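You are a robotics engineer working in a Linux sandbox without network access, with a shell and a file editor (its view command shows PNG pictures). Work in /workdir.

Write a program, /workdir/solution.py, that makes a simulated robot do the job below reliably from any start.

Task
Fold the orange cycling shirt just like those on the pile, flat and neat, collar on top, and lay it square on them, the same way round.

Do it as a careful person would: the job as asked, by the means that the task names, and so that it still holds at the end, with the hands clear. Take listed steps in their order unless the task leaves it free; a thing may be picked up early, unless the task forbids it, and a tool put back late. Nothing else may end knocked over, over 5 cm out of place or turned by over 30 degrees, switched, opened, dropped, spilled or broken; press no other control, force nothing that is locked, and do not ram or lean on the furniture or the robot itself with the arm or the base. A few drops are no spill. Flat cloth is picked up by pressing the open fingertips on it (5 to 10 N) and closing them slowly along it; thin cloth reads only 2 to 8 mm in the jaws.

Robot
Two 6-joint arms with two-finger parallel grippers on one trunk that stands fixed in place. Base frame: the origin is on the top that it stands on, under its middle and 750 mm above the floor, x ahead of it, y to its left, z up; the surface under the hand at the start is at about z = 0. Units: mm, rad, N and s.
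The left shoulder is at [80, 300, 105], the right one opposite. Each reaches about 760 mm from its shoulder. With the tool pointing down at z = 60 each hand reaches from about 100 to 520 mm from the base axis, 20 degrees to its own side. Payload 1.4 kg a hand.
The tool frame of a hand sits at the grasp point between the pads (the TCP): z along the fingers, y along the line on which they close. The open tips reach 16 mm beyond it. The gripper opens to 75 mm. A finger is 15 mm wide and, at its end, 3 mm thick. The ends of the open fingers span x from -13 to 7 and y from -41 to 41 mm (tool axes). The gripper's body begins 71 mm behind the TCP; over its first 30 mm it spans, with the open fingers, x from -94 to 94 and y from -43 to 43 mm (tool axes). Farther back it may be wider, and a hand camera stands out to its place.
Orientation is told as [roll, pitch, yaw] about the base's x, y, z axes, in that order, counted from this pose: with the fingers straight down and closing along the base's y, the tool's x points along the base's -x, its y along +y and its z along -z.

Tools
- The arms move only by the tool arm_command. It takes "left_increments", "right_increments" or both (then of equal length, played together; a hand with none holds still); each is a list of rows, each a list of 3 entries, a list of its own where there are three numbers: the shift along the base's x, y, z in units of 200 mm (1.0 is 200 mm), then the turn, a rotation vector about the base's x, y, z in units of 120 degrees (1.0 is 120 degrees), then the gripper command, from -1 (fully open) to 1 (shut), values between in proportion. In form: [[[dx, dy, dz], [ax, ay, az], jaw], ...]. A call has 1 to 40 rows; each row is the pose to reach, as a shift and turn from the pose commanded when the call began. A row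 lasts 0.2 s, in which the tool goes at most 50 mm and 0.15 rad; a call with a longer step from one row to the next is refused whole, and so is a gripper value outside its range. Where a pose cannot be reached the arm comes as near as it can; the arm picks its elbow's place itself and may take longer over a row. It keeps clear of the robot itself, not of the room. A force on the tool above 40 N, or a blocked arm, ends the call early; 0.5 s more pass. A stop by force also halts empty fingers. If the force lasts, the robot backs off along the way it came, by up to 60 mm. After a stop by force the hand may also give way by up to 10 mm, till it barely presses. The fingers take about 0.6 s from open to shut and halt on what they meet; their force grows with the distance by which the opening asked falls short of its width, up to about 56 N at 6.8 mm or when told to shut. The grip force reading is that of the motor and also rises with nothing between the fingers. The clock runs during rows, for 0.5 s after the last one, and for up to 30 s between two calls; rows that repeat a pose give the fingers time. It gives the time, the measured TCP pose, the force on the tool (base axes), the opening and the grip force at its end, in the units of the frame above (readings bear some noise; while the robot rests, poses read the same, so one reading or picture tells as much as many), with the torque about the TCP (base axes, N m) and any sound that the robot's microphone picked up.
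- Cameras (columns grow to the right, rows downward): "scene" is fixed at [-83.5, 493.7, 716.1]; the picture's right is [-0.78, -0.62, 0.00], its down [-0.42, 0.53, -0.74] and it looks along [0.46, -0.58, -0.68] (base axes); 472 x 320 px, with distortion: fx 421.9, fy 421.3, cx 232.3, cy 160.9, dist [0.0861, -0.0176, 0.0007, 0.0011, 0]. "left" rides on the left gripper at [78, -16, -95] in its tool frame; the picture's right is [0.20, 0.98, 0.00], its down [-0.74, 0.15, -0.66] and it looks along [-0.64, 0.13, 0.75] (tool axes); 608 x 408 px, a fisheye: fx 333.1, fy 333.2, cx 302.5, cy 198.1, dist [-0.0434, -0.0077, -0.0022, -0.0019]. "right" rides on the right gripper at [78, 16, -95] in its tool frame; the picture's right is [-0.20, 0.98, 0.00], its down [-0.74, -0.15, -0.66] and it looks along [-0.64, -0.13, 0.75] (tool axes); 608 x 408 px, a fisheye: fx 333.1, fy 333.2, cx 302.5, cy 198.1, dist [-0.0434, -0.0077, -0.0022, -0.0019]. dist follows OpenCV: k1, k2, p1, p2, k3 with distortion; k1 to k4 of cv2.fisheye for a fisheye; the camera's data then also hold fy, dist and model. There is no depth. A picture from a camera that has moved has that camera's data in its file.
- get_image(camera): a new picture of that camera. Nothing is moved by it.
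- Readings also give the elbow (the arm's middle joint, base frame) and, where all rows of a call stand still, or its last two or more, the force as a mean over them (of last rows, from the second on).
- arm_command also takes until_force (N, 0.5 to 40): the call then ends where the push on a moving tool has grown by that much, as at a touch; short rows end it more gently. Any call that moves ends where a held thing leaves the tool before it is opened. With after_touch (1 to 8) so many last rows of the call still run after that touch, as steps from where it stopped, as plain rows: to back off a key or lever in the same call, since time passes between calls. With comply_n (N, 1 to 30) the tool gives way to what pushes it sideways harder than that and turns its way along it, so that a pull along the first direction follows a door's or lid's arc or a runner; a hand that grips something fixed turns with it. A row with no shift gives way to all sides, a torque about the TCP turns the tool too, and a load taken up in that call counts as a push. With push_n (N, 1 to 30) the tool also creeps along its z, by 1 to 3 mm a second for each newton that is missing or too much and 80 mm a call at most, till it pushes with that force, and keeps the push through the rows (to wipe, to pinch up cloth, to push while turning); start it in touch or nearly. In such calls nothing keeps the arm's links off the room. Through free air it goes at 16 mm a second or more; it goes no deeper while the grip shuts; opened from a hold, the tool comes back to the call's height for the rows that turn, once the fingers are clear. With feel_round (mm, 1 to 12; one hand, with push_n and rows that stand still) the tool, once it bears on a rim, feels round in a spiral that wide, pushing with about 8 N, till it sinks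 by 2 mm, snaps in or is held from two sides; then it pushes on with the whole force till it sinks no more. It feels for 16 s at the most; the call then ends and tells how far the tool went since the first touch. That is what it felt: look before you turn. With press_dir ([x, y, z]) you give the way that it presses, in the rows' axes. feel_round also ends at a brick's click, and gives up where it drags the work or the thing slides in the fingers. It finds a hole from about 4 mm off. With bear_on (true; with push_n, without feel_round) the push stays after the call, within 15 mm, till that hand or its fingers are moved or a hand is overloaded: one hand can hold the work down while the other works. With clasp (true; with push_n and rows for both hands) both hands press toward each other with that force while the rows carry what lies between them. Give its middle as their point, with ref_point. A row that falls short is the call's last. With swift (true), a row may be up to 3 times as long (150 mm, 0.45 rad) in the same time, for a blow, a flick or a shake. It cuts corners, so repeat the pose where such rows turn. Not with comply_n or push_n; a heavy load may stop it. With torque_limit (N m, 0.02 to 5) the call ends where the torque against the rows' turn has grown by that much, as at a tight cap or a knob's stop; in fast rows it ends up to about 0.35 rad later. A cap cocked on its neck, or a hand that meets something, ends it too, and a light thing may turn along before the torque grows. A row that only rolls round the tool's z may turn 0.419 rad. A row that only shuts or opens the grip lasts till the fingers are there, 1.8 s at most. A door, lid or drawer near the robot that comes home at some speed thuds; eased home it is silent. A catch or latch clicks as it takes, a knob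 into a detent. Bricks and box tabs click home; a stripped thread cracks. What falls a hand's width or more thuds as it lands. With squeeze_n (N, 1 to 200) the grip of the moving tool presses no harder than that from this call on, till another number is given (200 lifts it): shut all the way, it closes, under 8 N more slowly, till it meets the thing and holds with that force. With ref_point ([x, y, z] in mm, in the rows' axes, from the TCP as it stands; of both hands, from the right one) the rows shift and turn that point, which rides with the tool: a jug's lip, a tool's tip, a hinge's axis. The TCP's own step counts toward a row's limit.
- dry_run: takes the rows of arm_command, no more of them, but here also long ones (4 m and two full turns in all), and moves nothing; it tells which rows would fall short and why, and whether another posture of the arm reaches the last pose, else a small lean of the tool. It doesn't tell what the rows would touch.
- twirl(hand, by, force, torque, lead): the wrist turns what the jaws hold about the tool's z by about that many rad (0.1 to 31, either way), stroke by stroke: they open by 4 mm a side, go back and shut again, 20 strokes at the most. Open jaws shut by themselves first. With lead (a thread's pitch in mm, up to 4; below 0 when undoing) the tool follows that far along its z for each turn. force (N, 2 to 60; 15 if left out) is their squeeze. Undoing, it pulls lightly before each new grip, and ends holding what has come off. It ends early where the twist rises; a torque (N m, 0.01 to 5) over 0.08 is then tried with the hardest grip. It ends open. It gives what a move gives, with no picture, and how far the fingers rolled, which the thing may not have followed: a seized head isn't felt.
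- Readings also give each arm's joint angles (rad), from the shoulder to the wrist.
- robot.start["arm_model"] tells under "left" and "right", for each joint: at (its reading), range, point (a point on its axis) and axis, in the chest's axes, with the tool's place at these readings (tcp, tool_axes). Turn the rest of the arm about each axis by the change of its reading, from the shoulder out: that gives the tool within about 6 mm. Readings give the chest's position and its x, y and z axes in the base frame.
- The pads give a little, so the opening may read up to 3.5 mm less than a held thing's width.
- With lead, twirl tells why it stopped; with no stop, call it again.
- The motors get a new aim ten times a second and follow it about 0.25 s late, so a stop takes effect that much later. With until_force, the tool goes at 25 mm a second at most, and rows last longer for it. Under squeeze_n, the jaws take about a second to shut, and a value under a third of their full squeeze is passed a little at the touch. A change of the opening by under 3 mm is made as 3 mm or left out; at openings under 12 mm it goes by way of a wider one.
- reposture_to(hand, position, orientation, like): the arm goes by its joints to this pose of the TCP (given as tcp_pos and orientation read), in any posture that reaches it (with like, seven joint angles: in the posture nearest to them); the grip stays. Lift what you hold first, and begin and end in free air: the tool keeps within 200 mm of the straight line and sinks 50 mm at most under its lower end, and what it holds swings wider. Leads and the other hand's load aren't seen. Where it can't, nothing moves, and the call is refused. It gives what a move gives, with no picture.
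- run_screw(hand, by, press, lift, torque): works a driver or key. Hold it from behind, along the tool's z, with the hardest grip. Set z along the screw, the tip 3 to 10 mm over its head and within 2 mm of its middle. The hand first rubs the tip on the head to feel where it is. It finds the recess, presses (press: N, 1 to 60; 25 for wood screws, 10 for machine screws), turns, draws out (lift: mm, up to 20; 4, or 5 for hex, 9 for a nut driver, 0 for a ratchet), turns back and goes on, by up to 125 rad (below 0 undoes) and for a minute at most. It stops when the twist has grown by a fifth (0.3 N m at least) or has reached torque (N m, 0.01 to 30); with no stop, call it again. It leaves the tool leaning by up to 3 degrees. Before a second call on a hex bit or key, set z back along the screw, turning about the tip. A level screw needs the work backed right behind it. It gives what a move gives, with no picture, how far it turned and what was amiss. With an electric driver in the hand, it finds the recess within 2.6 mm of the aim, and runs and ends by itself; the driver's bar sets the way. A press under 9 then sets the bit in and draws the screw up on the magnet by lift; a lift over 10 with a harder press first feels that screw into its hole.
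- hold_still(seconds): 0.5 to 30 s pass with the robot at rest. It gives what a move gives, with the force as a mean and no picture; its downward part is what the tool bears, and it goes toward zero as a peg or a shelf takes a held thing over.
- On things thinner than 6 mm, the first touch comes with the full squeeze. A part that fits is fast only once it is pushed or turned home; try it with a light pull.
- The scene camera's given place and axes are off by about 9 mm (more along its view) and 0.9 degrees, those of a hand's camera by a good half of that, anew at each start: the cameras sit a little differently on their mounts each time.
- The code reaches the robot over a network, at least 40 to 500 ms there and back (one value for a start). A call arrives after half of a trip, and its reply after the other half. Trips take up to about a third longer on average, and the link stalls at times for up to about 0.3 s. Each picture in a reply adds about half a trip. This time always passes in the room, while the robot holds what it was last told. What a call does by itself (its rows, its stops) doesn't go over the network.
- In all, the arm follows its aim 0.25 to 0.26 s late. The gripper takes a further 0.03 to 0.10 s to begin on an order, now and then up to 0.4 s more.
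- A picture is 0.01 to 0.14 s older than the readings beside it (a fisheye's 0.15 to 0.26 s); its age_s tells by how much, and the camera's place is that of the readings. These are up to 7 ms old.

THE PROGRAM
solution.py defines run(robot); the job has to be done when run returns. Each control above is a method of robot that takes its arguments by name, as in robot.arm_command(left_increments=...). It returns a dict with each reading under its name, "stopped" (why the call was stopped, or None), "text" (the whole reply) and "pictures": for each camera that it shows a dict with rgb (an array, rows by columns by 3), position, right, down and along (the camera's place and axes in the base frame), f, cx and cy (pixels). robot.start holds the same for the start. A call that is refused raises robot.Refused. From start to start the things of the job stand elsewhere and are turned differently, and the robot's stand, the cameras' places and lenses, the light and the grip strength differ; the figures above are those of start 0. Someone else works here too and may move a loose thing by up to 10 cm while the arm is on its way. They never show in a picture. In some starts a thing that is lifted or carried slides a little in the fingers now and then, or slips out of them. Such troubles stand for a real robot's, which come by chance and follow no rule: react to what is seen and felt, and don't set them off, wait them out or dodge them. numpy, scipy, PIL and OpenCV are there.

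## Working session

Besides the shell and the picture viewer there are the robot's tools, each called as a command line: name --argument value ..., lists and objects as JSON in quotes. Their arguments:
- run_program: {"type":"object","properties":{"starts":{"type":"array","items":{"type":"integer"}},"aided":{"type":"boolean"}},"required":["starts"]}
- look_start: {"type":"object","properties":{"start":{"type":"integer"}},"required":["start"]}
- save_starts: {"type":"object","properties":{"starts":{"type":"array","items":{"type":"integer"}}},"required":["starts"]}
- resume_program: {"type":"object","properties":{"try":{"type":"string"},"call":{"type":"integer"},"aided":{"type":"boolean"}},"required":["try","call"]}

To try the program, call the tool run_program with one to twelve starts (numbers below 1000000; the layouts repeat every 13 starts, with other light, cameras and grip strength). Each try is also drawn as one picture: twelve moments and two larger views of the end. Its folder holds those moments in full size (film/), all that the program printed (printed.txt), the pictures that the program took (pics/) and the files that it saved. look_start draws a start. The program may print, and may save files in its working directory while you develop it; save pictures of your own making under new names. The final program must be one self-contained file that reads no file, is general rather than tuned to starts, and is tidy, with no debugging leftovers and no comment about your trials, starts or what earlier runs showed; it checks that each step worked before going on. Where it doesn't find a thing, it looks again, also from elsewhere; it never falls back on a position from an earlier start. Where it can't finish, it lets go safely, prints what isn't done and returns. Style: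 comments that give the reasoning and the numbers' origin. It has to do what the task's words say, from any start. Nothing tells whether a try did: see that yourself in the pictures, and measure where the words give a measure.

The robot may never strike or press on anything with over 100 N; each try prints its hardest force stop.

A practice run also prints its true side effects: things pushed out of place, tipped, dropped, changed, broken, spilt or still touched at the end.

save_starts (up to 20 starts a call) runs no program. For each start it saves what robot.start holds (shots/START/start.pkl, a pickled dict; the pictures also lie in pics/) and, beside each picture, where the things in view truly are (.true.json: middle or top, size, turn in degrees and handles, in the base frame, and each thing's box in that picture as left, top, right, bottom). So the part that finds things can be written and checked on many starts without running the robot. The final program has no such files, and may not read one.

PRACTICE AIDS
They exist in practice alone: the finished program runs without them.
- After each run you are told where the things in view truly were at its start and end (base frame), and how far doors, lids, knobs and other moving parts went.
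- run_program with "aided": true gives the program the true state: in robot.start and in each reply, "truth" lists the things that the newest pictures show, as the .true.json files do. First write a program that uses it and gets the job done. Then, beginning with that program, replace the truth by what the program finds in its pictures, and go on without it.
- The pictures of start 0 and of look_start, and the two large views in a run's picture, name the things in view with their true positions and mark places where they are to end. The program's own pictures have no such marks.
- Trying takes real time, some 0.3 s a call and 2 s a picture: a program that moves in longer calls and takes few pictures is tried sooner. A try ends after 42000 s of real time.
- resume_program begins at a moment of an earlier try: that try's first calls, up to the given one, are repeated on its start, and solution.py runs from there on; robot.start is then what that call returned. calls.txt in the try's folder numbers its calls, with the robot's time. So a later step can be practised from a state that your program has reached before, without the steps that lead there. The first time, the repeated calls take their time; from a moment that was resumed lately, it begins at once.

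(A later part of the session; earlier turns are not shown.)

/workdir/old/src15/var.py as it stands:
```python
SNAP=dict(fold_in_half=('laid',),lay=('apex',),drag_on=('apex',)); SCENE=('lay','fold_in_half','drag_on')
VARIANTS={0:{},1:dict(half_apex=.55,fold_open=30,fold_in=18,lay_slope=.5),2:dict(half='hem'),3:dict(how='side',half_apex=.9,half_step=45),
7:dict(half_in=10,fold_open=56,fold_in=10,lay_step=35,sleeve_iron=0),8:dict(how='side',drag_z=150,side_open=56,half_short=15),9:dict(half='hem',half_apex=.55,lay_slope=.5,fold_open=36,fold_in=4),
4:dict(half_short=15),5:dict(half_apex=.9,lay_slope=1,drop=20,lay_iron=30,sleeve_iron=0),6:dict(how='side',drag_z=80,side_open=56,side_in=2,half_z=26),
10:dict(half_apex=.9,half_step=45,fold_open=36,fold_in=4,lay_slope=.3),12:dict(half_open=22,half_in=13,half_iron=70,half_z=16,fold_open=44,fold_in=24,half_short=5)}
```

```bash
cd /workdir; cat dev/hooks.py dev/var.py build.sh dev/fk.sh
```

```text
# ======================= development only =======================
import warnings; warnings.simplefilter('ignore')
import time as _time, pickle as _pickle, traceback as _tb
_S = dict(n=0, t0=_time.time(), views=[], job=None)
def _log(*a):
    with open('log.txt', 'a') as f: print(*a, file=f)
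def _top(view, frame, z, ur, vr, res=1.0):
    U, V = np.meshgrid(np.arange(*ur, res), np.arange(*vr, res), indexing='ij')
    xy = frame.world(np.stack([U, V], -1)); c, A = view.pose()
    uv = project(view.lens, (np.dstack([xy, np.full(U.shape, z)]) - c) @ A.T).astype(np.float32)
    im = cv2.remap(np.ascontiguousarray(view.rgb[:, :, ::-1]), uv[..., 0], uv[..., 1], cv2.INTER_CUBIC)
    for u in range(-200, 600, 50):
        for v in range(-300, 301, 50):
            cv2.circle(im, (int((v - vr[0]) / res), int((u - ur[0]) / res)), 1, (255, 0, 0) if u and v else (0, 160, 0), -1)
    return im
def _save(im, tag):
    _S['n'] += 1; cv2.imwrite(f"v{_S['n']:02d}_{tag}.jpg", im, [1, 93])
def _keep(tag, view, frame):
    _S['views'].append(dict(tag=tag, hand=view.arm.hand, lens=view.lens, pose=view.pose(), shut=view.shut, origin=frame.origin, angle=frame.angle))
    _pickle.dump(_S['views'], open('views.pkl', 'wb'))
_S['moves'] = []
def _detail(w):
    A, B = w
    for qa, qb in zip(w[A], w[B]):
        (pa, Ta), (pb, Tb) = A.tip(qa), B.tip(qb); v = unit(pa - pb); g0 = (np.zeros(3), 0, np.zeros(3))
        sa, sb = A.misfit(qa, g0, 0)[1], B.misfit(qb, g0, 0)[1]
        g = np.linalg.norm(sa[:, None] - sb, axis=-1) - A.RADII[:, None] - A.RADII
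        d = lambda T: '%3.0f/%3.0f cam%4.1f' % (np.degrees(np.arcsin(T[:, 2] @ v)), np.degrees(np.arcsin(T[:2, 2] @ -normal(v))), T[:, 0] @ v)
        _log('  PLANDETAIL', np.round(pa), np.round(pb), 'sep %.0f gap %.0f' % (np.linalg.norm(pa - pb), g.min()), np.unravel_index(g.argmin(), g.shape)[0], np.unravel_index(g.argmin(), g.shape)[1], d(Ta), d(Tb), np.round(qa, 1), np.round(qb, 1))
    return True
def note(what, *a):
    r = np.round; job = _S['job']
    if what in ('hover', 'shut', 'pinched', 'apex', 'laid'):
        if what == 'pinched': _log('GAP', job.stage, *[x.read('finger_gap') for x in a])
        if what in SNAP.get(job.stage, ()):
            for arm in a if what != 'apex' else ():
                v = arm.picture(); _keep(what, v, job.frame); _save(v.rgb[:, :, ::-1], job.stage + '_' + what + arm.hand[0])
            if what in ('apex', 'laid') and job.stage in SCENE: _save(job.robot.get_image(camera='scene')['pictures']['scene']['rgb'][:, :, ::-1], job.stage + '_' + what + 'S')
    elif what == 'moved':
        arm, rows, aim, o = a; tip, tool = arm.tip(); err = arm.read_pose()[0] - aim[0]; R = arm.reading
        _S['moves'].append(dict(hand=arm.hand, aim=aim, q=arm.posture() - arm.offsets, F=arm.read('wrist_force'), T=arm.read('wrist_torque'), o=o, text=R.get('text'), n=len(rows)))
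        _pickle.dump(_S['moves'], open('moves.pkl', 'wb'))
        _log(f" t={R['time']:.1f} {arm.hand[0]} n={len(rows)} tip {r(tip)} err {r(err)} lean {np.degrees(np.arccos(-tool[2,2])):.0f} hd {np.degrees(bearing(tool[:,1])):.0f} F {arm.read('wrist_force')} gap {arm.read('finger_gap')} q {r(arm.posture(),1)}", 'sw' if o else '', R['stopped'] or '', 'SHORT '+R['text'].split('arm can:')[1].split(chr(10))[0][:110] if 'arm can:' in R.get('text','') else '')
        if R['stopped'] and 'held thing' not in R['stopped']: print('stop', job.stage, R['stopped'][15:70])
    elif what == 'plan' and len(a[0]) == 2: _detail(a[0]); _log('PLAN lr', round(a[1], 1))
    elif what == 'plan':
        _log('PLAN', ''.join(x.hand[0] for x in a[0]), round(a[1], 1))
        for arm, way in a[0].items():
            for q in way: tip, T = arm.tip(q); _log('  PLANDETAIL', r(tip), 'reach %.0f lean %.0f hd %.0f' % (arm.reach(tip[:2]), np.degrees(np.arccos(-T[2, 2])), np.degrees(bearing(T[:, 1]))), r(q, 2))
    elif what == 'trouble': _log(_tb.format_exc())
    elif what == 'calibrated': _log('CAL', r(job.frame.origin), r(np.degrees(job.frame.angle), 1), r(job.shirt.corner), r(a[1], 2), [r(np.degrees(x.offsets), 1) for x in job.arms])
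    elif what == 'pile': p = job.pile; _log('PILE', r(p.frame.origin), r(np.degrees(p.frame.angle), 1), r(p.length), r(p.width), p.height); a[1:] and _keep(what, a[1], p.frame)
    elif what == 'table': _save(np.clip(job.table.margins*1.5+(job.table.margins>0)*60,0,255).astype(np.uint8)[::-1,::-1].repeat(2,0).repeat(2,1), 'table')
    elif what == 'watch':
        _log('WATCH', a[1].arm.hand, r(job.frame.origin), r(np.degrees(job.frame.angle), 1), r(a[2], 2), 'end', r(job.end)); _keep(what, a[1], job.frame)
        _save(_top(a[1], job.frame, 6, (-50, 470), (-190, 190)), 'top')
    elif what == 'packet':
        p = job.packet; _log('PACKET', a[1].arm.hand, r(p.frame.origin), r(np.degrees(p.frame.angle), 1), r(p.length), r(p.width)); _keep(what, a[1], p.frame)
        if not p.height: _save(_top(a[1], p.frame, 12, (-160, 160), (-150, 150), .7), 'pack')
        else: _save(_top(a[1], job.pile.frame, 52, (-160, 160), (-150, 150), .7), 'final')
    elif what == 'final':
        _keep(what, a[1], job.pile.frame); _save(_top(a[1], job.pile.frame, 55, (-160, 160), (-150, 150), .7), 'final')
    else: _log(what.upper(), *[r(x, 2) if isinstance(x, (np.ndarray, float)) else x for x in a])
def _staged(name):
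    fn = getattr(Job, name)
    def g(self, *a, **k):
        self.stage = name; _log('==', name); out = fn(self, *a, **k)
        if out is False: _log('FAILED', name)
        return out
    setattr(Job, name, g)
for _n in ('survey', 'fold_sleeve', 'slide', 'fold_across', 'lay', 'push_pile'): _staged(_n)
_init = Job.__init__
def _init2(self, robot): _init(self, robot); _S['job'] = self
Job.__init__ = _init2
_run = run
def run(robot):
    if 'truth' in robot.start:
        neck = [t for t in robot.start['truth'] if 'orange' in t['name']][0]['neck']
        key = int(np.argmin(np.linalg.norm(np.array(NECKS) - neck[:2], axis=1)))
        P.update(VARIANTS.get(key, {})); SNAP.update(P.get('snap', {})); _log('VARIANT', VARIANTS.get(key))
    try: _run(robot)
    except Exception: _log(_tb.format_exc()); print(_tb.format_exc()[-120:])
    _log('real', round(_time.time() - _S['t0']))
NECKS=[[78.0, 8.0], [94.0, 34.0], [71.0, 1.0], [94.0, 2.0], [301.0, -393.0], [268.0, -405.0], [293.0, -365.0], [75.0, -7.0], [82.0, -34.0], [86.0, 65.0], [290.0, -404.0], [273.0, -378.0], [291.0, -401.0]]
SNAP=dict(); SCENE=('lay',)
_s=dict(snap=dict(lay=('pinched','apex'), fold_across=('pinched',)))
_a=dict(); _b=dict(hem_land=25); _c=dict(hem_land=-15, fold_open=52, fold_in=10, lay_short=38); _d=dict(two_open=34, two_in=5, two_slack=36, two_apex=0.95)
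VARIANTS={0:dict(_a, **_s), 1:_a, 4:_a, 2:_b, 5:dict(_b, **_s), 10:_b, 3:_c, 7:dict(_c, **_s), 6:_c, 9:_d, 11:dict(_d, **_s), 12:_d, 8:_a}
cat src/a_base.py src/b_see.py src/c_pile.py src/d_job.py dev/hooks.py dev/var.py > solution.py
#!/bin/sh
# usage: fk.sh a b ... : runs the stand-in robot on these starts, two at a time; logs in /tmp/fk_N
for s in "$@"; do echo $s; done | xargs -P2 -I{} sh -c 'sed "s#/tmp/fk#/tmp/fk_{}#g" /workdir/dev/fake.py > /tmp/fake_{}.py; OMP_NUM_THREADS=1 OPENBLAS_NUM_THREADS=1 python3 /tmp/fake_{}.py {} 2>&1 | uniq -w 22 | tail -12'
```

```bash
cd /workdir; cp -r src old/src20; sed -n 130,160p old/src19/d_job.py; sed -n 455,548p old/src19/d_job.py
```

```text
        return None
    tree = cKDTree(expected)
    # The small second term keeps the shift along a straight edge, which cannot be seen, at zero.
    fit = least_squares(lambda d: np.r_[tree.query(seen - d + 100)[0], 0.3 * (d - 100)], [100.0, 100.0], loss="cauchy", f_scale=4, diff_step=0.01)
    note("inplace", arm.hand, len(seen), fit.x - 100, float(np.median(fit.fun[:-2])))
    return fit.x - 100 if np.median(fit.fun[:-2]) < 5 and np.linalg.norm(fit.x - 100) < 28 else None


def trailed(arms, collar, outline):
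    """Where the strip's collar end has trailed to, as each hand's own camera sees it: a frame for
    each hand, or None. `outline` is that end's edge, in the frame `collar` where it is expected."""
    seen = [collar.local(arm.picture().edges_near(collar.world([-10, 0]), 170, 4))[::3] for arm in arms]
    seen, tree = [points[points[:, 0] < 95] for points in seen], cKDTree(outline)

    def frames(x):
        return [Frame(x[:2] + own, x[2]) for own in x[3:].reshape(2, 2)]

    def misfit(x):
        # The strip swings about its hem, and the cameras disagree by a few mm only.
        return np.r_[np.concatenate([tree.query(f.local(points))[0] for f, points in zip(frames(x), seen)]),
                     0.1 * x[0], 0.2 * (x[1] + 400 * x[2]), 0.8 * x[3:]]

    fit = min((least_squares(lambda x: misfit(x - 100), 100 + np.r_[u, v, -v / 400, 0, 0, 0, 0], loss="cauchy", f_scale=4, diff_step=[0.01, 0.01, 5e-5] + [0.01] * 4,
                             x_scale=[1, 1, 0.01, 1, 1, 1, 1], max_nfev=30) for u in (-15, 15) for v in (-25, 0, 25)), key=lambda fit: fit.cost)
    good = np.sum(fit.fun[:-6] < 4)
    note("trailed", [len(points) for points in seen], good, fit.x - 100)
    return [collar.moved(f.origin, f.angle) for f in frames(fit.x - 100)] if good > 25 and np.abs(fit.x[:2] - 100).max() < 55 else None


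def jaw_turn(arm, places, angles):
    """By how much the jaws must be turned off these bearings to pinch at these places. They have to be
        beyond = solve({arm: (wanted + at(limit((wanted - tip)[:2], 25), 0), heading, wanted_tool[:, 2])}, steps[-1], True)[0]
        move(through(pressing(beyond, P['slide_push'])), 10, touching=True)
        here = {arm: arm.posture()}
        move(through(pressing(here, P['slide_push'] / 2), shifted(here, [0, 0, 25]), shifted(here, [0, 0, 110])), 30)

    def hem_strain(self, origins, angles):
        """`strain` for folding a strip whose collar lies so, and how far the hands then best draw it
        away from the robot between pinching its hem and folding."""
        hem, pulls = self.shirt.length - P['hem_in'], np.arange(10, 111, 10)
        later = [self.strain(hem + pull, origins, angles, 590) + self.strain(pull + P['hem_short'] - 20 - P['hem_iron'], origins, angles, 540, 190)
                 + 0.05 * pull for pull in pulls]
        askew = sum(np.abs(jaw_turn(arm, placed([(hem, arm.side * 70)], origins, angles)[:, 0], angles)) for arm in self.arms)
        return self.strain(hem, origins, angles, 510) + 25 * askew + np.min(later, axis=0), pulls[np.argmin(later, axis=0)]

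    def walk_strip(self):
        """Takes a step toward a free place where both hands reach both ends of the strip, if that is
        worth it. Slid by its middle it would buckle, so it is swung and drawn by one end at a time,
        about the place where the table's friction lets it turn of itself."""
        f, length = self.frame, self.shirt.length
        edge = rim(length + 10, 185) + [length / 2 - 8, 0]
        kinds = np.array([(press, pivot, np.sign(press - pivot) * far, by) for press, pivot in ((120, 350), (310, 78))
                          for far in range(0, 161, 20) for by in np.radians(np.arange(-45, 46, 5))])

        def outcomes(frame):
            fine = np.min([arm.reach(frame.world(kinds[:, :1] * [1, 0])) for arm in self.arms], axis=0) < 490
            for share in (0.35, 0.7, 1):
                ends, turns = walked(frame, kinds, share)
                points = placed(edge, ends, turns)
                fine &= (self.table.margin(points).min(1) > 0) & (self.pile.distance(points).min(1) > 25)
                fine &= self.post_distance(points).min(1) > 55
            return ends, turns, np.where(fine, 28 + 0.04 * np.abs(kinds[:, 2]) + 20 * np.abs(kinds[:, 3]), np.inf)

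        def cost(origins, angles):
            return self.hem_strain(origins, angles)[0] + np.maximum(50 - self.pile.distance(placed(edge, origins, angles)).min(1), 0)

        kind = best_step(f, kinds, outcomes, cost)
        if kind is None:
            return False
        path = [Frame(*(x[0] for x in walked(f, kind[None], share))) for share in np.linspace(0, 1, 5)]
        note("goal", kind * [1, 1, 1, 57.3], path[-1].origin, float(np.degrees(path[-1].angle)))
        self.slide([[frame.moved([kind[0], 0]) for frame in path]], 4, (0, 0.5, -0.5, np.pi / 2))
        self.frame = path[-1]
        return True

    def hem_ways(self):
        """The hands' ways for the half fold, the collar's frame and how far it is drawn along. A slide
        may leave the strip bent, so each end is measured for itself."""
        u, length = self.frame.local(self.outline)[:, 0], self.shirt.length
        collar = square_up(self.outline[u < 0.55 * length], self.frame)
        collar = collar.moved([end_at(collar.local(self.outline), 0, -1), 0])
        hem = square_up(self.outline[u > 0.55 * length], self.frame.moved([length - 20, 0]))
        local = hem.local(self.outline)
        left, right = side_lines(local[u > 0.55 * length])
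        half = max((left[1] - right[1]) / 2 - P['hem_inset'], 62)
        pull = self.hem_strain(*only(collar))[1][0]
        helds = [hem.world([end_at(local, arm.side * half, 1) - P['hem_in'], arm.side * half]) for arm in self.arms]
        far = collar.local(helds)[:, 0].mean()
        note("strip", collar.origin, float(np.degrees(collar.angle)), *collar.seen(hem), float(half), pull, [int(np.degrees(jaw_turn(a, h, hem.angle))) for a, h in zip(self.arms, helds)])
        ways = []
        for arm, held in zip(self.arms, helds):
            askew = float(jaw_turn(arm, held, hem.angle))
            # Closing along the strip, the inner finger has itself drawn it on by half the opening.
            own = hem.local(held)[0] - hem.local(helds)[:, 0].mean() + P['hem_open'] / 2 * (1 - np.cos(askew))
            drawn, target = collar.world([(far + own + pull, arm.side * half), (pull - 5 + P['hem_short'], arm.side * half)])
            headings = collar.angle + askew, collar.angle - P['hem_mirror'] * askew
            ways.append([aim_at(held, 2, hem.angle + askew), aim_at(drawn - (pull - 3) * collar.axes[0], 24, headings[0]), aim_at(drawn, 22, headings[0])]
                        + arc(drawn, target, headings, P['hem_apex'] * length / 2, P['hem_z'], (0.1, 0.3, 0.55, 0.8, 0.93)))
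        return ways, collar, pull - 5

    def fold_in_half(self):
        """Pinches the hem by its corners, draws the strip straight and lays the hem on the shoulders."""
        ways, collar, drawn = self.hem_ways()
        ways, outline = self.two_hands(ways), collar.local(self.outline)
        if not (self.take(ways, P['hem_open'], self.outline, 4, (1, 1, 1, 0.7, 0.4)) and carry(ways, 20, 1, 3)):
            return False
        self.frame = collar = collar.moved([drawn, 0])
        if not carry(ways, P['hem_step'], 3, 7):
            return False
        note("apex", *ways)
        # Just short of the shoulders, the hands look where those have got to.
        frames = trailed(self.arms, collar, outline[outline[:, 0] < 150])
        if frames:
            for i in (7, 8):
                tips = [arm.tip(ways[arm][i])[0][:2] for arm in self.arms]
                amend(ways, i, [f.world(collar.local(tip)) - tip for f, tip in zip(frames, tips)])
            collar = frames[0]
        if not carry(ways, 20, 7):
            return False
        note("laid", *ways)
        let_go(ways, -15 * collar.axes[0], 18, P['hem_iron'])
        self.packet = Packet(collar.moved([100, 0]), 0, 0)
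        return True

    # ------------------------------------------------------------ stacking
```

```bash
cd /workdir; cat src/b_see.py src/c_pile.py
```

```text
# ---------------------------------------------------------------- seeing

def project(lens, rays):
    """Pixels of directions in a fisheye camera's own axes."""
    k = lens["dist"]
    r = np.hypot(rays[..., 0], rays[..., 1]) + 1e-9
    t = np.minimum(np.arctan2(r, rays[..., 2]), 1.45)
    scale = t * (1 + t**2 * (k[0] + t**2 * (k[1] + t**2 * (k[2] + t**2 * k[3])))) / r
    return np.stack([lens["cx"] + lens["f"] * rays[..., 0] * scale,
                     lens["cy"] + lens["fy"] * rays[..., 1] * scale], -1)


def unproject(lens, pixels):
    K = np.array([[lens["f"], 0, lens["cx"]], [0, lens["fy"], lens["cy"]], [0, 0, 1.0]])
    flat = cv2.fisheye.undistortPoints(pixels.reshape(-1, 1, 2).astype(float), K, np.array(lens["dist"], float))
    return np.c_[flat[:, 0], np.ones(len(pixels))]


def pick(image, pixels):
    """The image's values at these pixels, or at its rim for those beyond it."""
    column, row = np.moveaxis(pixels.round().astype(int), -1, 0)
    return image[row.clip(0, image.shape[0] - 1), column.clip(0, image.shape[1] - 1)]


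def free_field(hand, margin):
    """Where a hand camera's picture shows neither its rim nor the shut fingers."""
    free = np.zeros((408, 608), np.uint8)
    cv2.circle(free, (302, 198), 330, 1, -1)
    fingers = np.array([(303, 148), (321, 148), (345, 205), (424, 300), (424, 315), (466, 315), (480, 408),
                        (165, 408), (170, 345), (218, 335), (222, 290), (285, 205)])
    cv2.fillPoly(free, [fingers if hand == "right" else fingers * [-1, 1] + [605, 0]], 0)
    return cv2.erode(free, np.ones((2 * margin + 1,) * 2), borderValue=0) > 0


def colours(rgb):
    """Hue in degrees, saturation and value from 0 to 1, after taking out the camera's colour cast
    (judged by the bright, pale pixels, which are mostly table)."""
    image = cv2.GaussianBlur(rgb.astype(np.float32), (0, 0), 0.8)
    pale = (image.min(2) > 0.75 * image.max(2)) & (image.min(2) > 120)
    if pale.sum() > 2000:
        white = np.median(image[pale], axis=0)
        image *= white.mean() / white
    return np.moveaxis(cv2.cvtColor(image / 255, cv2.COLOR_RGB2HSV), -1, 0)


def is_orange(rgb):
    hue, saturation, value = colours(rgb)
    return ((hue < 33) | (hue > 352)) & (saturation > 0.36) & (value > 0.25)


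class View:
    """A hand camera's picture, with the means to lay it on a level plane."""

    def __init__(self, picture, arm):
        self.rgb, self.lens, self.arm = picture["rgb"], picture, arm
        self.read_place = np.array(picture["position"], float)
        self.read_axes = np.array([picture["right"], picture["down"], picture["along"]], float)
        _, tool, points, axes = arm.chain(arm.posture() - arm.offsets)
        # How the camera turns and shifts with the six joint offsets and the six of its mount.
        self.sway = np.block([[axes.T, tool, np.zeros((3, 3))],
                              [np.cross(axes, self.read_place - points).T, np.zeros((3, 3)), tool]])
        self.shut = arm.opening < 5

    def pose(self, error=None):
        if error is None:
            error = self.sway @ np.r_[self.arm.offsets, self.arm.mount]
        return self.read_place + error[3:], self.read_axes @ turn(error[:3]).T

    def on_plane(self, rays, z, error=None):
        place, axes = self.pose(error)
        d = rays @ axes
        return place[:2] + d[:, :2] * ((z - place[2]) / np.minimum(d[:, 2], -0.05))[:, None]

    def blobs(self, mask):
        """Outlines, in pixels, of the mask's sizeable patches, the largest first."""
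        mask = cv2.morphologyEx(mask.astype(np.uint8), cv2.MORPH_OPEN, np.ones((3, 3)))
        found = cv2.findContours(mask, cv2.RETR_EXTERNAL, cv2.CHAIN_APPROX_NONE)[0]
        return [c[:, 0].astype(float) for c in sorted(found, key=cv2.contourArea, reverse=True)
                if cv2.contourArea(c) > 1500]

    def edge(self, outline):
        """Rays to an outline, set to a fraction of a pixel, which of them are the thing's own edge
        (and not the picture's or a finger's), and which have bare table beside them."""
        tangent = np.roll(outline, -3, 0) - np.roll(outline, 3, 0)
        across = tangent[:, ::-1] * [-1, 1] / (np.hypot(*tangent.T)[:, None] + 1e-9)
        probe = outline[:, None] + across[:, None] * np.arange(-4, 4.1, 0.5)[:, None]
        colour = np.stack([map_coordinates(self.rgb[..., i].astype(float), [probe[..., 1], probe[..., 0]],
                                           order=1, mode="nearest") for i in range(3)], -1)
        inner, outer = colour[:, :2].mean(1), colour[:, -2:].mean(1)
        change = (outer - inner)[:, None]
        share = ((colour - inner[:, None]) * change).sum(-1) / ((change * change).sum(-1) + 1)
        pixels = outline + across * (4.25 - 0.5 * share.clip(0, 1).sum(1))[:, None].clip(-2, 2)
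        own = pick(free_field(self.arm.hand, 4), outline)
        if not self.shut:
            own = (outer.max(1) > 110) & (np.abs(outline - [303.5, 203.5]) < [298, 198]).all(1)
        rays = unproject(self.lens, pixels)
        near = np.linalg.norm(self.on_plane(rays, 0) - [300, 0], axis=1) < 800
        return rays, own, own & near & (outer.min(1) > 90) & (outer.min(1) > 0.7 * outer.max(1))

    def shirt_edge(self):
        """`edge` for the orange patch that borders most on the table: wood in the room is orange too."""
        edges = [self.edge(outline) for outline in self.blobs(is_orange(self.rgb))[:6]]
        edges = [e for e in edges if e[2].sum() > 60]
        return max(edges, key=lambda e: e[2].sum()) if edges else None

    def shirt_outline(self, z):
        """Points on the shirt's edge, which lies about z over the table."""
        edge = self.shirt_edge()
        return np.zeros((0, 2)) if edge is None else self.on_plane(edge[0][edge[1]], z)

    def edges_near(self, xy, radius, z):
        """Points near xy where orange cloth borders on the table; the fingers may part it into patches."""
        edges = [self.edge(outline) for outline in self.blobs(is_orange(self.rgb))[:6]]
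        points = self.on_plane(np.vstack([np.zeros((0, 3))] + [rays[table] for rays, _, table in edges]), z)
        return points[np.linalg.norm(points - xy, axis=1) < radius]


class Shirt:
    """A T-shirt's cut in its own frame, from the middle of the collar's back edge.

    The numbers are this kind of shirt's outline, measured in calibrated pictures; `stretch`
    fits them to the one on the table."""

    CUT = np.array([(0, 0), (-2, 23), (-8, 42), (-17, 53), (-5, 66), (28, 147), (62, 210), (94, 260),
                    (187, 203), (170, 165), (433, 165)], float)

    def __init__(self, stretch=(1, 1)):
        self.half = self.CUT * stretch
        self.outline = np.vstack([self.half[::-1], self.half[1:] * [1, -1]])
        self.top, self.length = self.half[3, 0], self.half[-1, 0]
        self.cuff, self.armpit, self.corner = self.half[7:9], self.half[9], self.half[10]


def find_flat_shirt(points):
    """The frame that lays the cut best on these edge points, and their median misfit."""
    points = points[::max(1, len(points) // 120)]
    outline, middle, fits = Shirt().outline, (points.min(0) + points.max(0)) / 2, []
    for angle in np.arange(0, 2 * np.pi, np.pi / 8):
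        fit = least_squares(lambda x: edge_distance(Frame(x[:2], x[2]).local(points), outline),
                            np.r_[middle - 200 * toward(angle), angle], loss="soft_l1", f_scale=8,
                            x_scale=[1, 1, 0.005], max_nfev=25)
        fits.append((fit.cost, Frame(fit.x[:2], wrap(fit.x[2])), np.median(np.abs(fit.fun))))
    return min(fits, key=lambda f: f[0])[1:]


def calibrate(views, frame):
    """Fits the shirt's place and size and both arms' errors so that all views of the flat shirt agree.

    Sets the arms' offsets and mounts; returns the shirt's frame, its cut and the worst view's misfit."""
    seen = [(view, view.shirt_edge()) for view in views]
    seen = [(view, edge[0][edge[2]][::4]) for view, edge in seen if edge is not None]
    # Expected sizes of the unknowns: the joints' add up to the stated 2 to 6 degrees at the hand.
    arm_spread = np.r_[np.radians([1, 1, 1.5, 1.5, 1.5, 2.5, 0.4, 0.4, 0.4]), 3, 3, 3]
    view_spread = np.r_[np.radians([0.3] * 3), 1.5, 1.5, 1.5]
    spread = np.r_[100, 100, 0.3, 0.01, 0.01, arm_spread, arm_spread, np.tile(view_spread, len(seen))]
    x = np.zeros(len(spread))

    def misfit(view, rays, y):
        return edge_distance(frame.moved(y[:2], y[2]).local(view.on_plane(rays, 2.5, y[5:])), Shirt(1 + y[3:5]).outline)

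    steps = np.r_[0.1, 0.1, [2e-4] * 6, 0.1, 0.1, 0.1]
    for noise in (12, 8, 6, 5, 4, 3, 3, 2, 2, 1.5, 1.5, 1.5):       # mm
        curvature, pull, errors = np.diag(spread**-2), x / spread**2, []
        for i, (view, rays) in enumerate(seen):
            mix = np.zeros((11, len(x)))
            mix[:5, :5] = np.eye(5)
            first = 5 + 12 * HANDS.index(view.arm.hand)
            mix[5:, first:first + 12] = view.sway
            mix[5:, 29 + 6 * i:35 + 6 * i] = np.eye(6)
            y = mix @ x
            error = misfit(view, rays, y)
            J = np.array([(misfit(view, rays, y + d) - error) / d.sum() for d in np.diag(steps)]).T @ mix
            # Points far worse than most of their view count for little.
            errors.append(np.median(np.abs(error)))
            trusted = max(noise, 2.5 * errors[-1])
            weight = 1 / (1 + (error / trusted)**2)**2 / max(noise, 0.3 * trusted)**2
            curvature += J.T @ (J * weight[:, None])
            pull += J.T @ (error * weight)
        x -= np.linalg.solve(curvature, pull)
    for view, _ in seen:
        first = 5 + 12 * HANDS.index(view.arm.hand)
        view.arm.offsets, view.arm.mount = x[first:first + 6], x[first + 6:first + 12]
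    return frame.moved(x[:2], x[2]), Shirt(1 + x[3:5]), max(errors)


def follow(frame, marks, outline):
    """Moves the frame so that its marks lie on the outline; also gives the share of them that do."""
    tree = cKDTree(outline)

    def misfit(x):
        return tree.query(frame.moved(x[:2], x[2]).world(marks))[0]

    # Someone may have moved the shirt by up to 100 mm.
    guesses = sorted(itertools.product(range(-100, 101, 20), range(-100, 101, 20), [0]), key=lambda x: np.minimum(misfit(x), 25).sum())
    fits = [least_squares(misfit, x, loss="soft_l1", f_scale=3, x_scale=[1, 1, 0.005], max_nfev=30) for x in [(0, 0, 0)] + guesses[:4]]
    fit = min(fits, key=lambda f: f.cost)
    return frame.moved(fit.x[:2], fit.x[2]), np.mean(fit.fun < 6)


class Table:
    """A map, in cells of 10 mm, of where the views show table or the flat shirt on it."""

    CELLS = np.stack(np.meshgrid(np.arange(0, 800, 10.0), np.arange(-800, 800, 10.0), indexing="ij"), -1)

    def __init__(self, views, pile):
        votes = np.zeros(self.CELLS.shape[:2])
        for view in views:
            place, axes = view.pose()
            rays = np.dstack([self.CELLS, 0 * votes]) - place
            pixels = project(view.lens, rays @ axes.T)
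            _, saturation, value = colours(view.rgb)
            bare = pick((saturation < 0.25) & (value > 0.45) | is_orange(view.rgb), pixels)
            seen = pick(free_field(view.arm.hand, 8), pixels) & (place[2] > 0.55 * np.linalg.norm(rays, axis=-1))
            votes += view.shut * seen * np.where(bare, 1.1, -1)
        # The pile hides the table under and just behind it.
        under = edge_distance(self.CELLS.reshape(-1, 2), pile.corners()).reshape(votes.shape) < 25
        free = np.pad((votes > 0) | under, 1).astype(np.uint8)
        self.margins = 10 * cv2.distanceTransform(cv2.morphologyEx(free, cv2.MORPH_CLOSE, np.ones((3, 3))), cv2.DIST_L2, 3) - 5

    def margin(self, points):
        """How far each point lies from the table's edge or anything fixed on it."""
        return pick(self.margins, ((points - self.CELLS[0, 0]) / 10 + 1)[..., ::-1])


class Packet:
    """A folded shirt: its frame (from its middle, u from the collar to the fold), its size, and the
    height of the surface on which the next thing lies."""

    def __init__(self, frame, length, width, height=0.0):
        self.frame, self.length, self.width, self.height = frame, length, width, height

    def corners(self, frame=None):
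        return (frame or self.frame).world(box(self.length, self.width))

    def distance(self, points, frame=None):
        beyond = np.abs((frame or self.frame).local(points)) - [self.length / 2, self.width / 2]
        return np.linalg.norm(np.maximum(beyond, 0), axis=-1)


def side_lines(local):
    """Offset and slope of the left and right edges of a long patch, from the middle of its length."""
    u0, u1 = local[:, 0].min(), local[:, 0].max()
    middle = local[np.abs(local[:, 0] - (u0 + u1) / 2) < 0.33 * (u1 - u0)]
    centre = (middle[:, 1].min() + middle[:, 1].max()) / 2
    return [np.polyfit(*middle[side * (middle[:, 1] - centre) > 0].T, 1) for side in (1, -1)]


def square_up(points, frame):
    """The frame shifted sideways and turned to run midway between these points' two side edges."""
    for _ in range(2):
        left, right = side_lines(frame.local(points))
        frame = frame.moved([0, (left[1] + right[1]) / 2], np.arctan((left[0] + right[0]) / 2))
    return frame


def end_at(local, v, way):
    """How far along u an outline reaches at this v, forward (way 1) or backward (-1)."""
    half = local[way * (local[:, 0] - local[:, 0].mean()) >= 0]
    off = np.abs(half[:, 1] - v)
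    return way * (way * half[off <= max(7, off.min()), 0]).max()


def fit_box(points, frame):
    """The packet whose outline these points are, and which lies roughly along `frame`."""
    frame = square_up(points, frame)
    near, far = np.percentile(frame.local(points)[:, 0], [1, 92])
    frame = frame.moved([(near + far) / 2, 0])
    left, right = side_lines(frame.local(points))
    return Packet(frame, far - near, left[1] - right[1])


def fit_packet(points):
    """Frame (from the middle, u away from the collar), length and width of a folded shirt's outline,
    and the depth of the collar's notch, which tells that end from the fold."""
    centre, size, degrees = cv2.minAreaRect(points.astype(np.float32))
    frame = square_up(points, Frame(centre, np.radians(degrees + (90 if size[1] > size[0] else 0))))
    left, right = side_lines(frame.local(points))
    u, v = frame.local(points).T
    width = left[1] - right[1]

    def notch(way):
        middle, wings = np.abs(v) < 0.08 * width, np.abs(np.abs(v) - 0.27 * width) < 0.1 * width
        if not middle.any() or not wings.any():
            return 0.0
        return np.mean([(way * u[wings & (s * v > 0)]).max(initial=0) for s in (1, -1)]) - (way * u[middle]).max()

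    depths = notch(-1), notch(1)
    frame = frame.moved([(u.min() + u.max()) / 2, 0], 0 if depths[0] > depths[1] else np.pi)
    return frame, u.max() - u.min(), width, max(depths) - min(depths)


def pile_edges(view):
    """Rays to the edge of each coloured patch, other than orange, that stands on the table: to the
    top shirt's own edge, going by the patch's chief colour."""
    hue, saturation, value = colours(view.rgb)
    coloured = (saturation > 0.3) & (value > 0.15) & ~is_orange(view.rgb)
    for outline in view.blobs(coloured)[:8]:
        if view.edge(outline)[2].mean() < 0.3:
            continue
        patch = cv2.fillPoly(np.zeros(hue.shape, np.uint8), [outline.astype(np.int32)], 1).astype(bool) & coloured
        chief = np.argmax(np.histogram(hue[patch], 24, (0, 360))[0]) * 15 + 7.5
        for top in view.blobs(patch & (np.abs(wrap(np.radians(hue - chief))) < 0.7))[:1]:
            rays, own, _ = view.edge(top)
            yield rays[own], own.mean()


def pile_edge(view, height):
    """Rays to the whole edge of a folded shirt that this view shows, or None."""
    for rays, whole in pile_edges(view):
        points = view.on_plane(rays, height)
        size = np.sort(cv2.minAreaRect(points.astype(np.float32))[1]) if len(points) > 50 else (0, 0)
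        if whole > 0.97 and size[0] > 120 and size[1] < 330 and fit_packet(points)[3] > 6:
            return rays
    return None


def pile_height(views, edges, shirt):
    """The pile's height, from how large its top shirt looks: folded, that is half as long as the flat
    one, less 5 mm for the turn. Its edge lies 10 mm under its top, and each shirt adds 21 mm."""
    heights = []
    for view, rays in zip(views, edges):
        eye = view.pose()[0][2]
        heights.append(eye + 10 - eye * ((shirt.length - shirt.top) / 2 - 5) / fit_packet(view.on_plane(rays, 0))[1])
    note("height", np.array(heights))
    return 21.0 * max(2, int(np.mean(heights) / 21 + 0.25))
```

```bash
cd /workdir; ls runs/019_start14 runs/019_start14/pics | head -80; tail -60 runs/019_start14/calls.txt | cut -c1-200
```

```text
runs/019_start14:
calls.txt
film
film.png
log.txt
moves.pkl
pics
printed.txt
solution.py
v01_table.jpg
v02_top.jpg
v03_top.jpg
v04_pack.jpg
v05_pack.jpg
v06_pack.jpg
v07_lay_pinchedl.jpg
v08_lay_pinchedr.jpg
v09_final.jpg
v10_pat_sides_laidl.jpg
v11_pat_sides_laidr.jpg
v12_final.jpg
v13_final.jpg
v14_final.jpg
views.pkl

runs/019_start14/pics:
000_left.json
000_left.png
000_right.json
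000_right.png
000_scene.json
000_scene.png
003_right.json
003_right.png
006_right.json
006_right.png
008_right.json
008_right.png
012_left.json
012_left.png
014_left.json
014_left.png
016_left.json
016_left.png
019_left.json
019_left.png
021_left.json
021_left.png
025_left.json
025_left.png
037_left.json
037_left.png
042_right.json
042_right.png
055_right.json
055_right.png
060_left.json
060_left.png
061_right.json
061_right.png
070_left.json
070_left.png
071_right.json
071_right.png
079_right.json
079_right.png
083_left.json
083_left.png
096_left.json
096_left.png
104_left.json
104_left.png
115_left.json
115_left.png
118_right.json
118_right.png
123_left.json
123_left.png
124_right.json
124_right.png
98 177.1 s arm_command
99 178.2 s arm_command
100 178.4 s get_image
101 178.7 s get_image
102 180.3 s arm_command
103 182.2 s arm_command
104 184.7 s arm_command
105 184.9 s get_image
106 186.8 s arm_command
107 188.7 s arm_command
108 188.9 s get_image
109 197.5 s arm_command
110 199.6 s arm_command
111 200.7 s arm_command
112 200.8 s get_image
113 201.2 s get_image
114 202.5 s arm_command
115 203.8 s arm_command
116 208.0 s arm_command
117 210.3 s arm_command
118 210.4 s get_image
119 210.7 s get_image
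120 213.8 s arm_command
121 217.5 s arm_command
122 222.7 s arm_command
123 224.7 s arm_command
124 226.1 s arm_command
125 228.2 s arm_command
126 230.9 s arm_command
127 231.0 s get_image
128 233.8 s arm_command
129 235.7 s arm_command
130 236.9 s arm_command
131 238.2 s arm_command
132 239.9 s arm_command
133 240.1 s get_image
134 240.4 s get_image
135 242.5 s arm_command
136 244.4 s arm_command
137 245.9 s arm_command
138 246.1 s get_image
139 248.8 s arm_command
140 250.9 s arm_command
141 252.0 s arm_command
142 253.9 s arm_command
143 255.8 s arm_command
144 257.6 s arm_command
145 259.7 s arm_command
146 261.6 s arm_command
147 261.8 s get_image
148 265.8 s arm_command
149 266.9 s arm_command
150 268.8 s arm_command
151 270.7 s arm_command
152 272.7 s arm_command
153 274.6 s arm_command
154 276.3 s arm_command
155 279.7 s arm_command
156 279.9 s get_image
157 282.4 s arm_command
```

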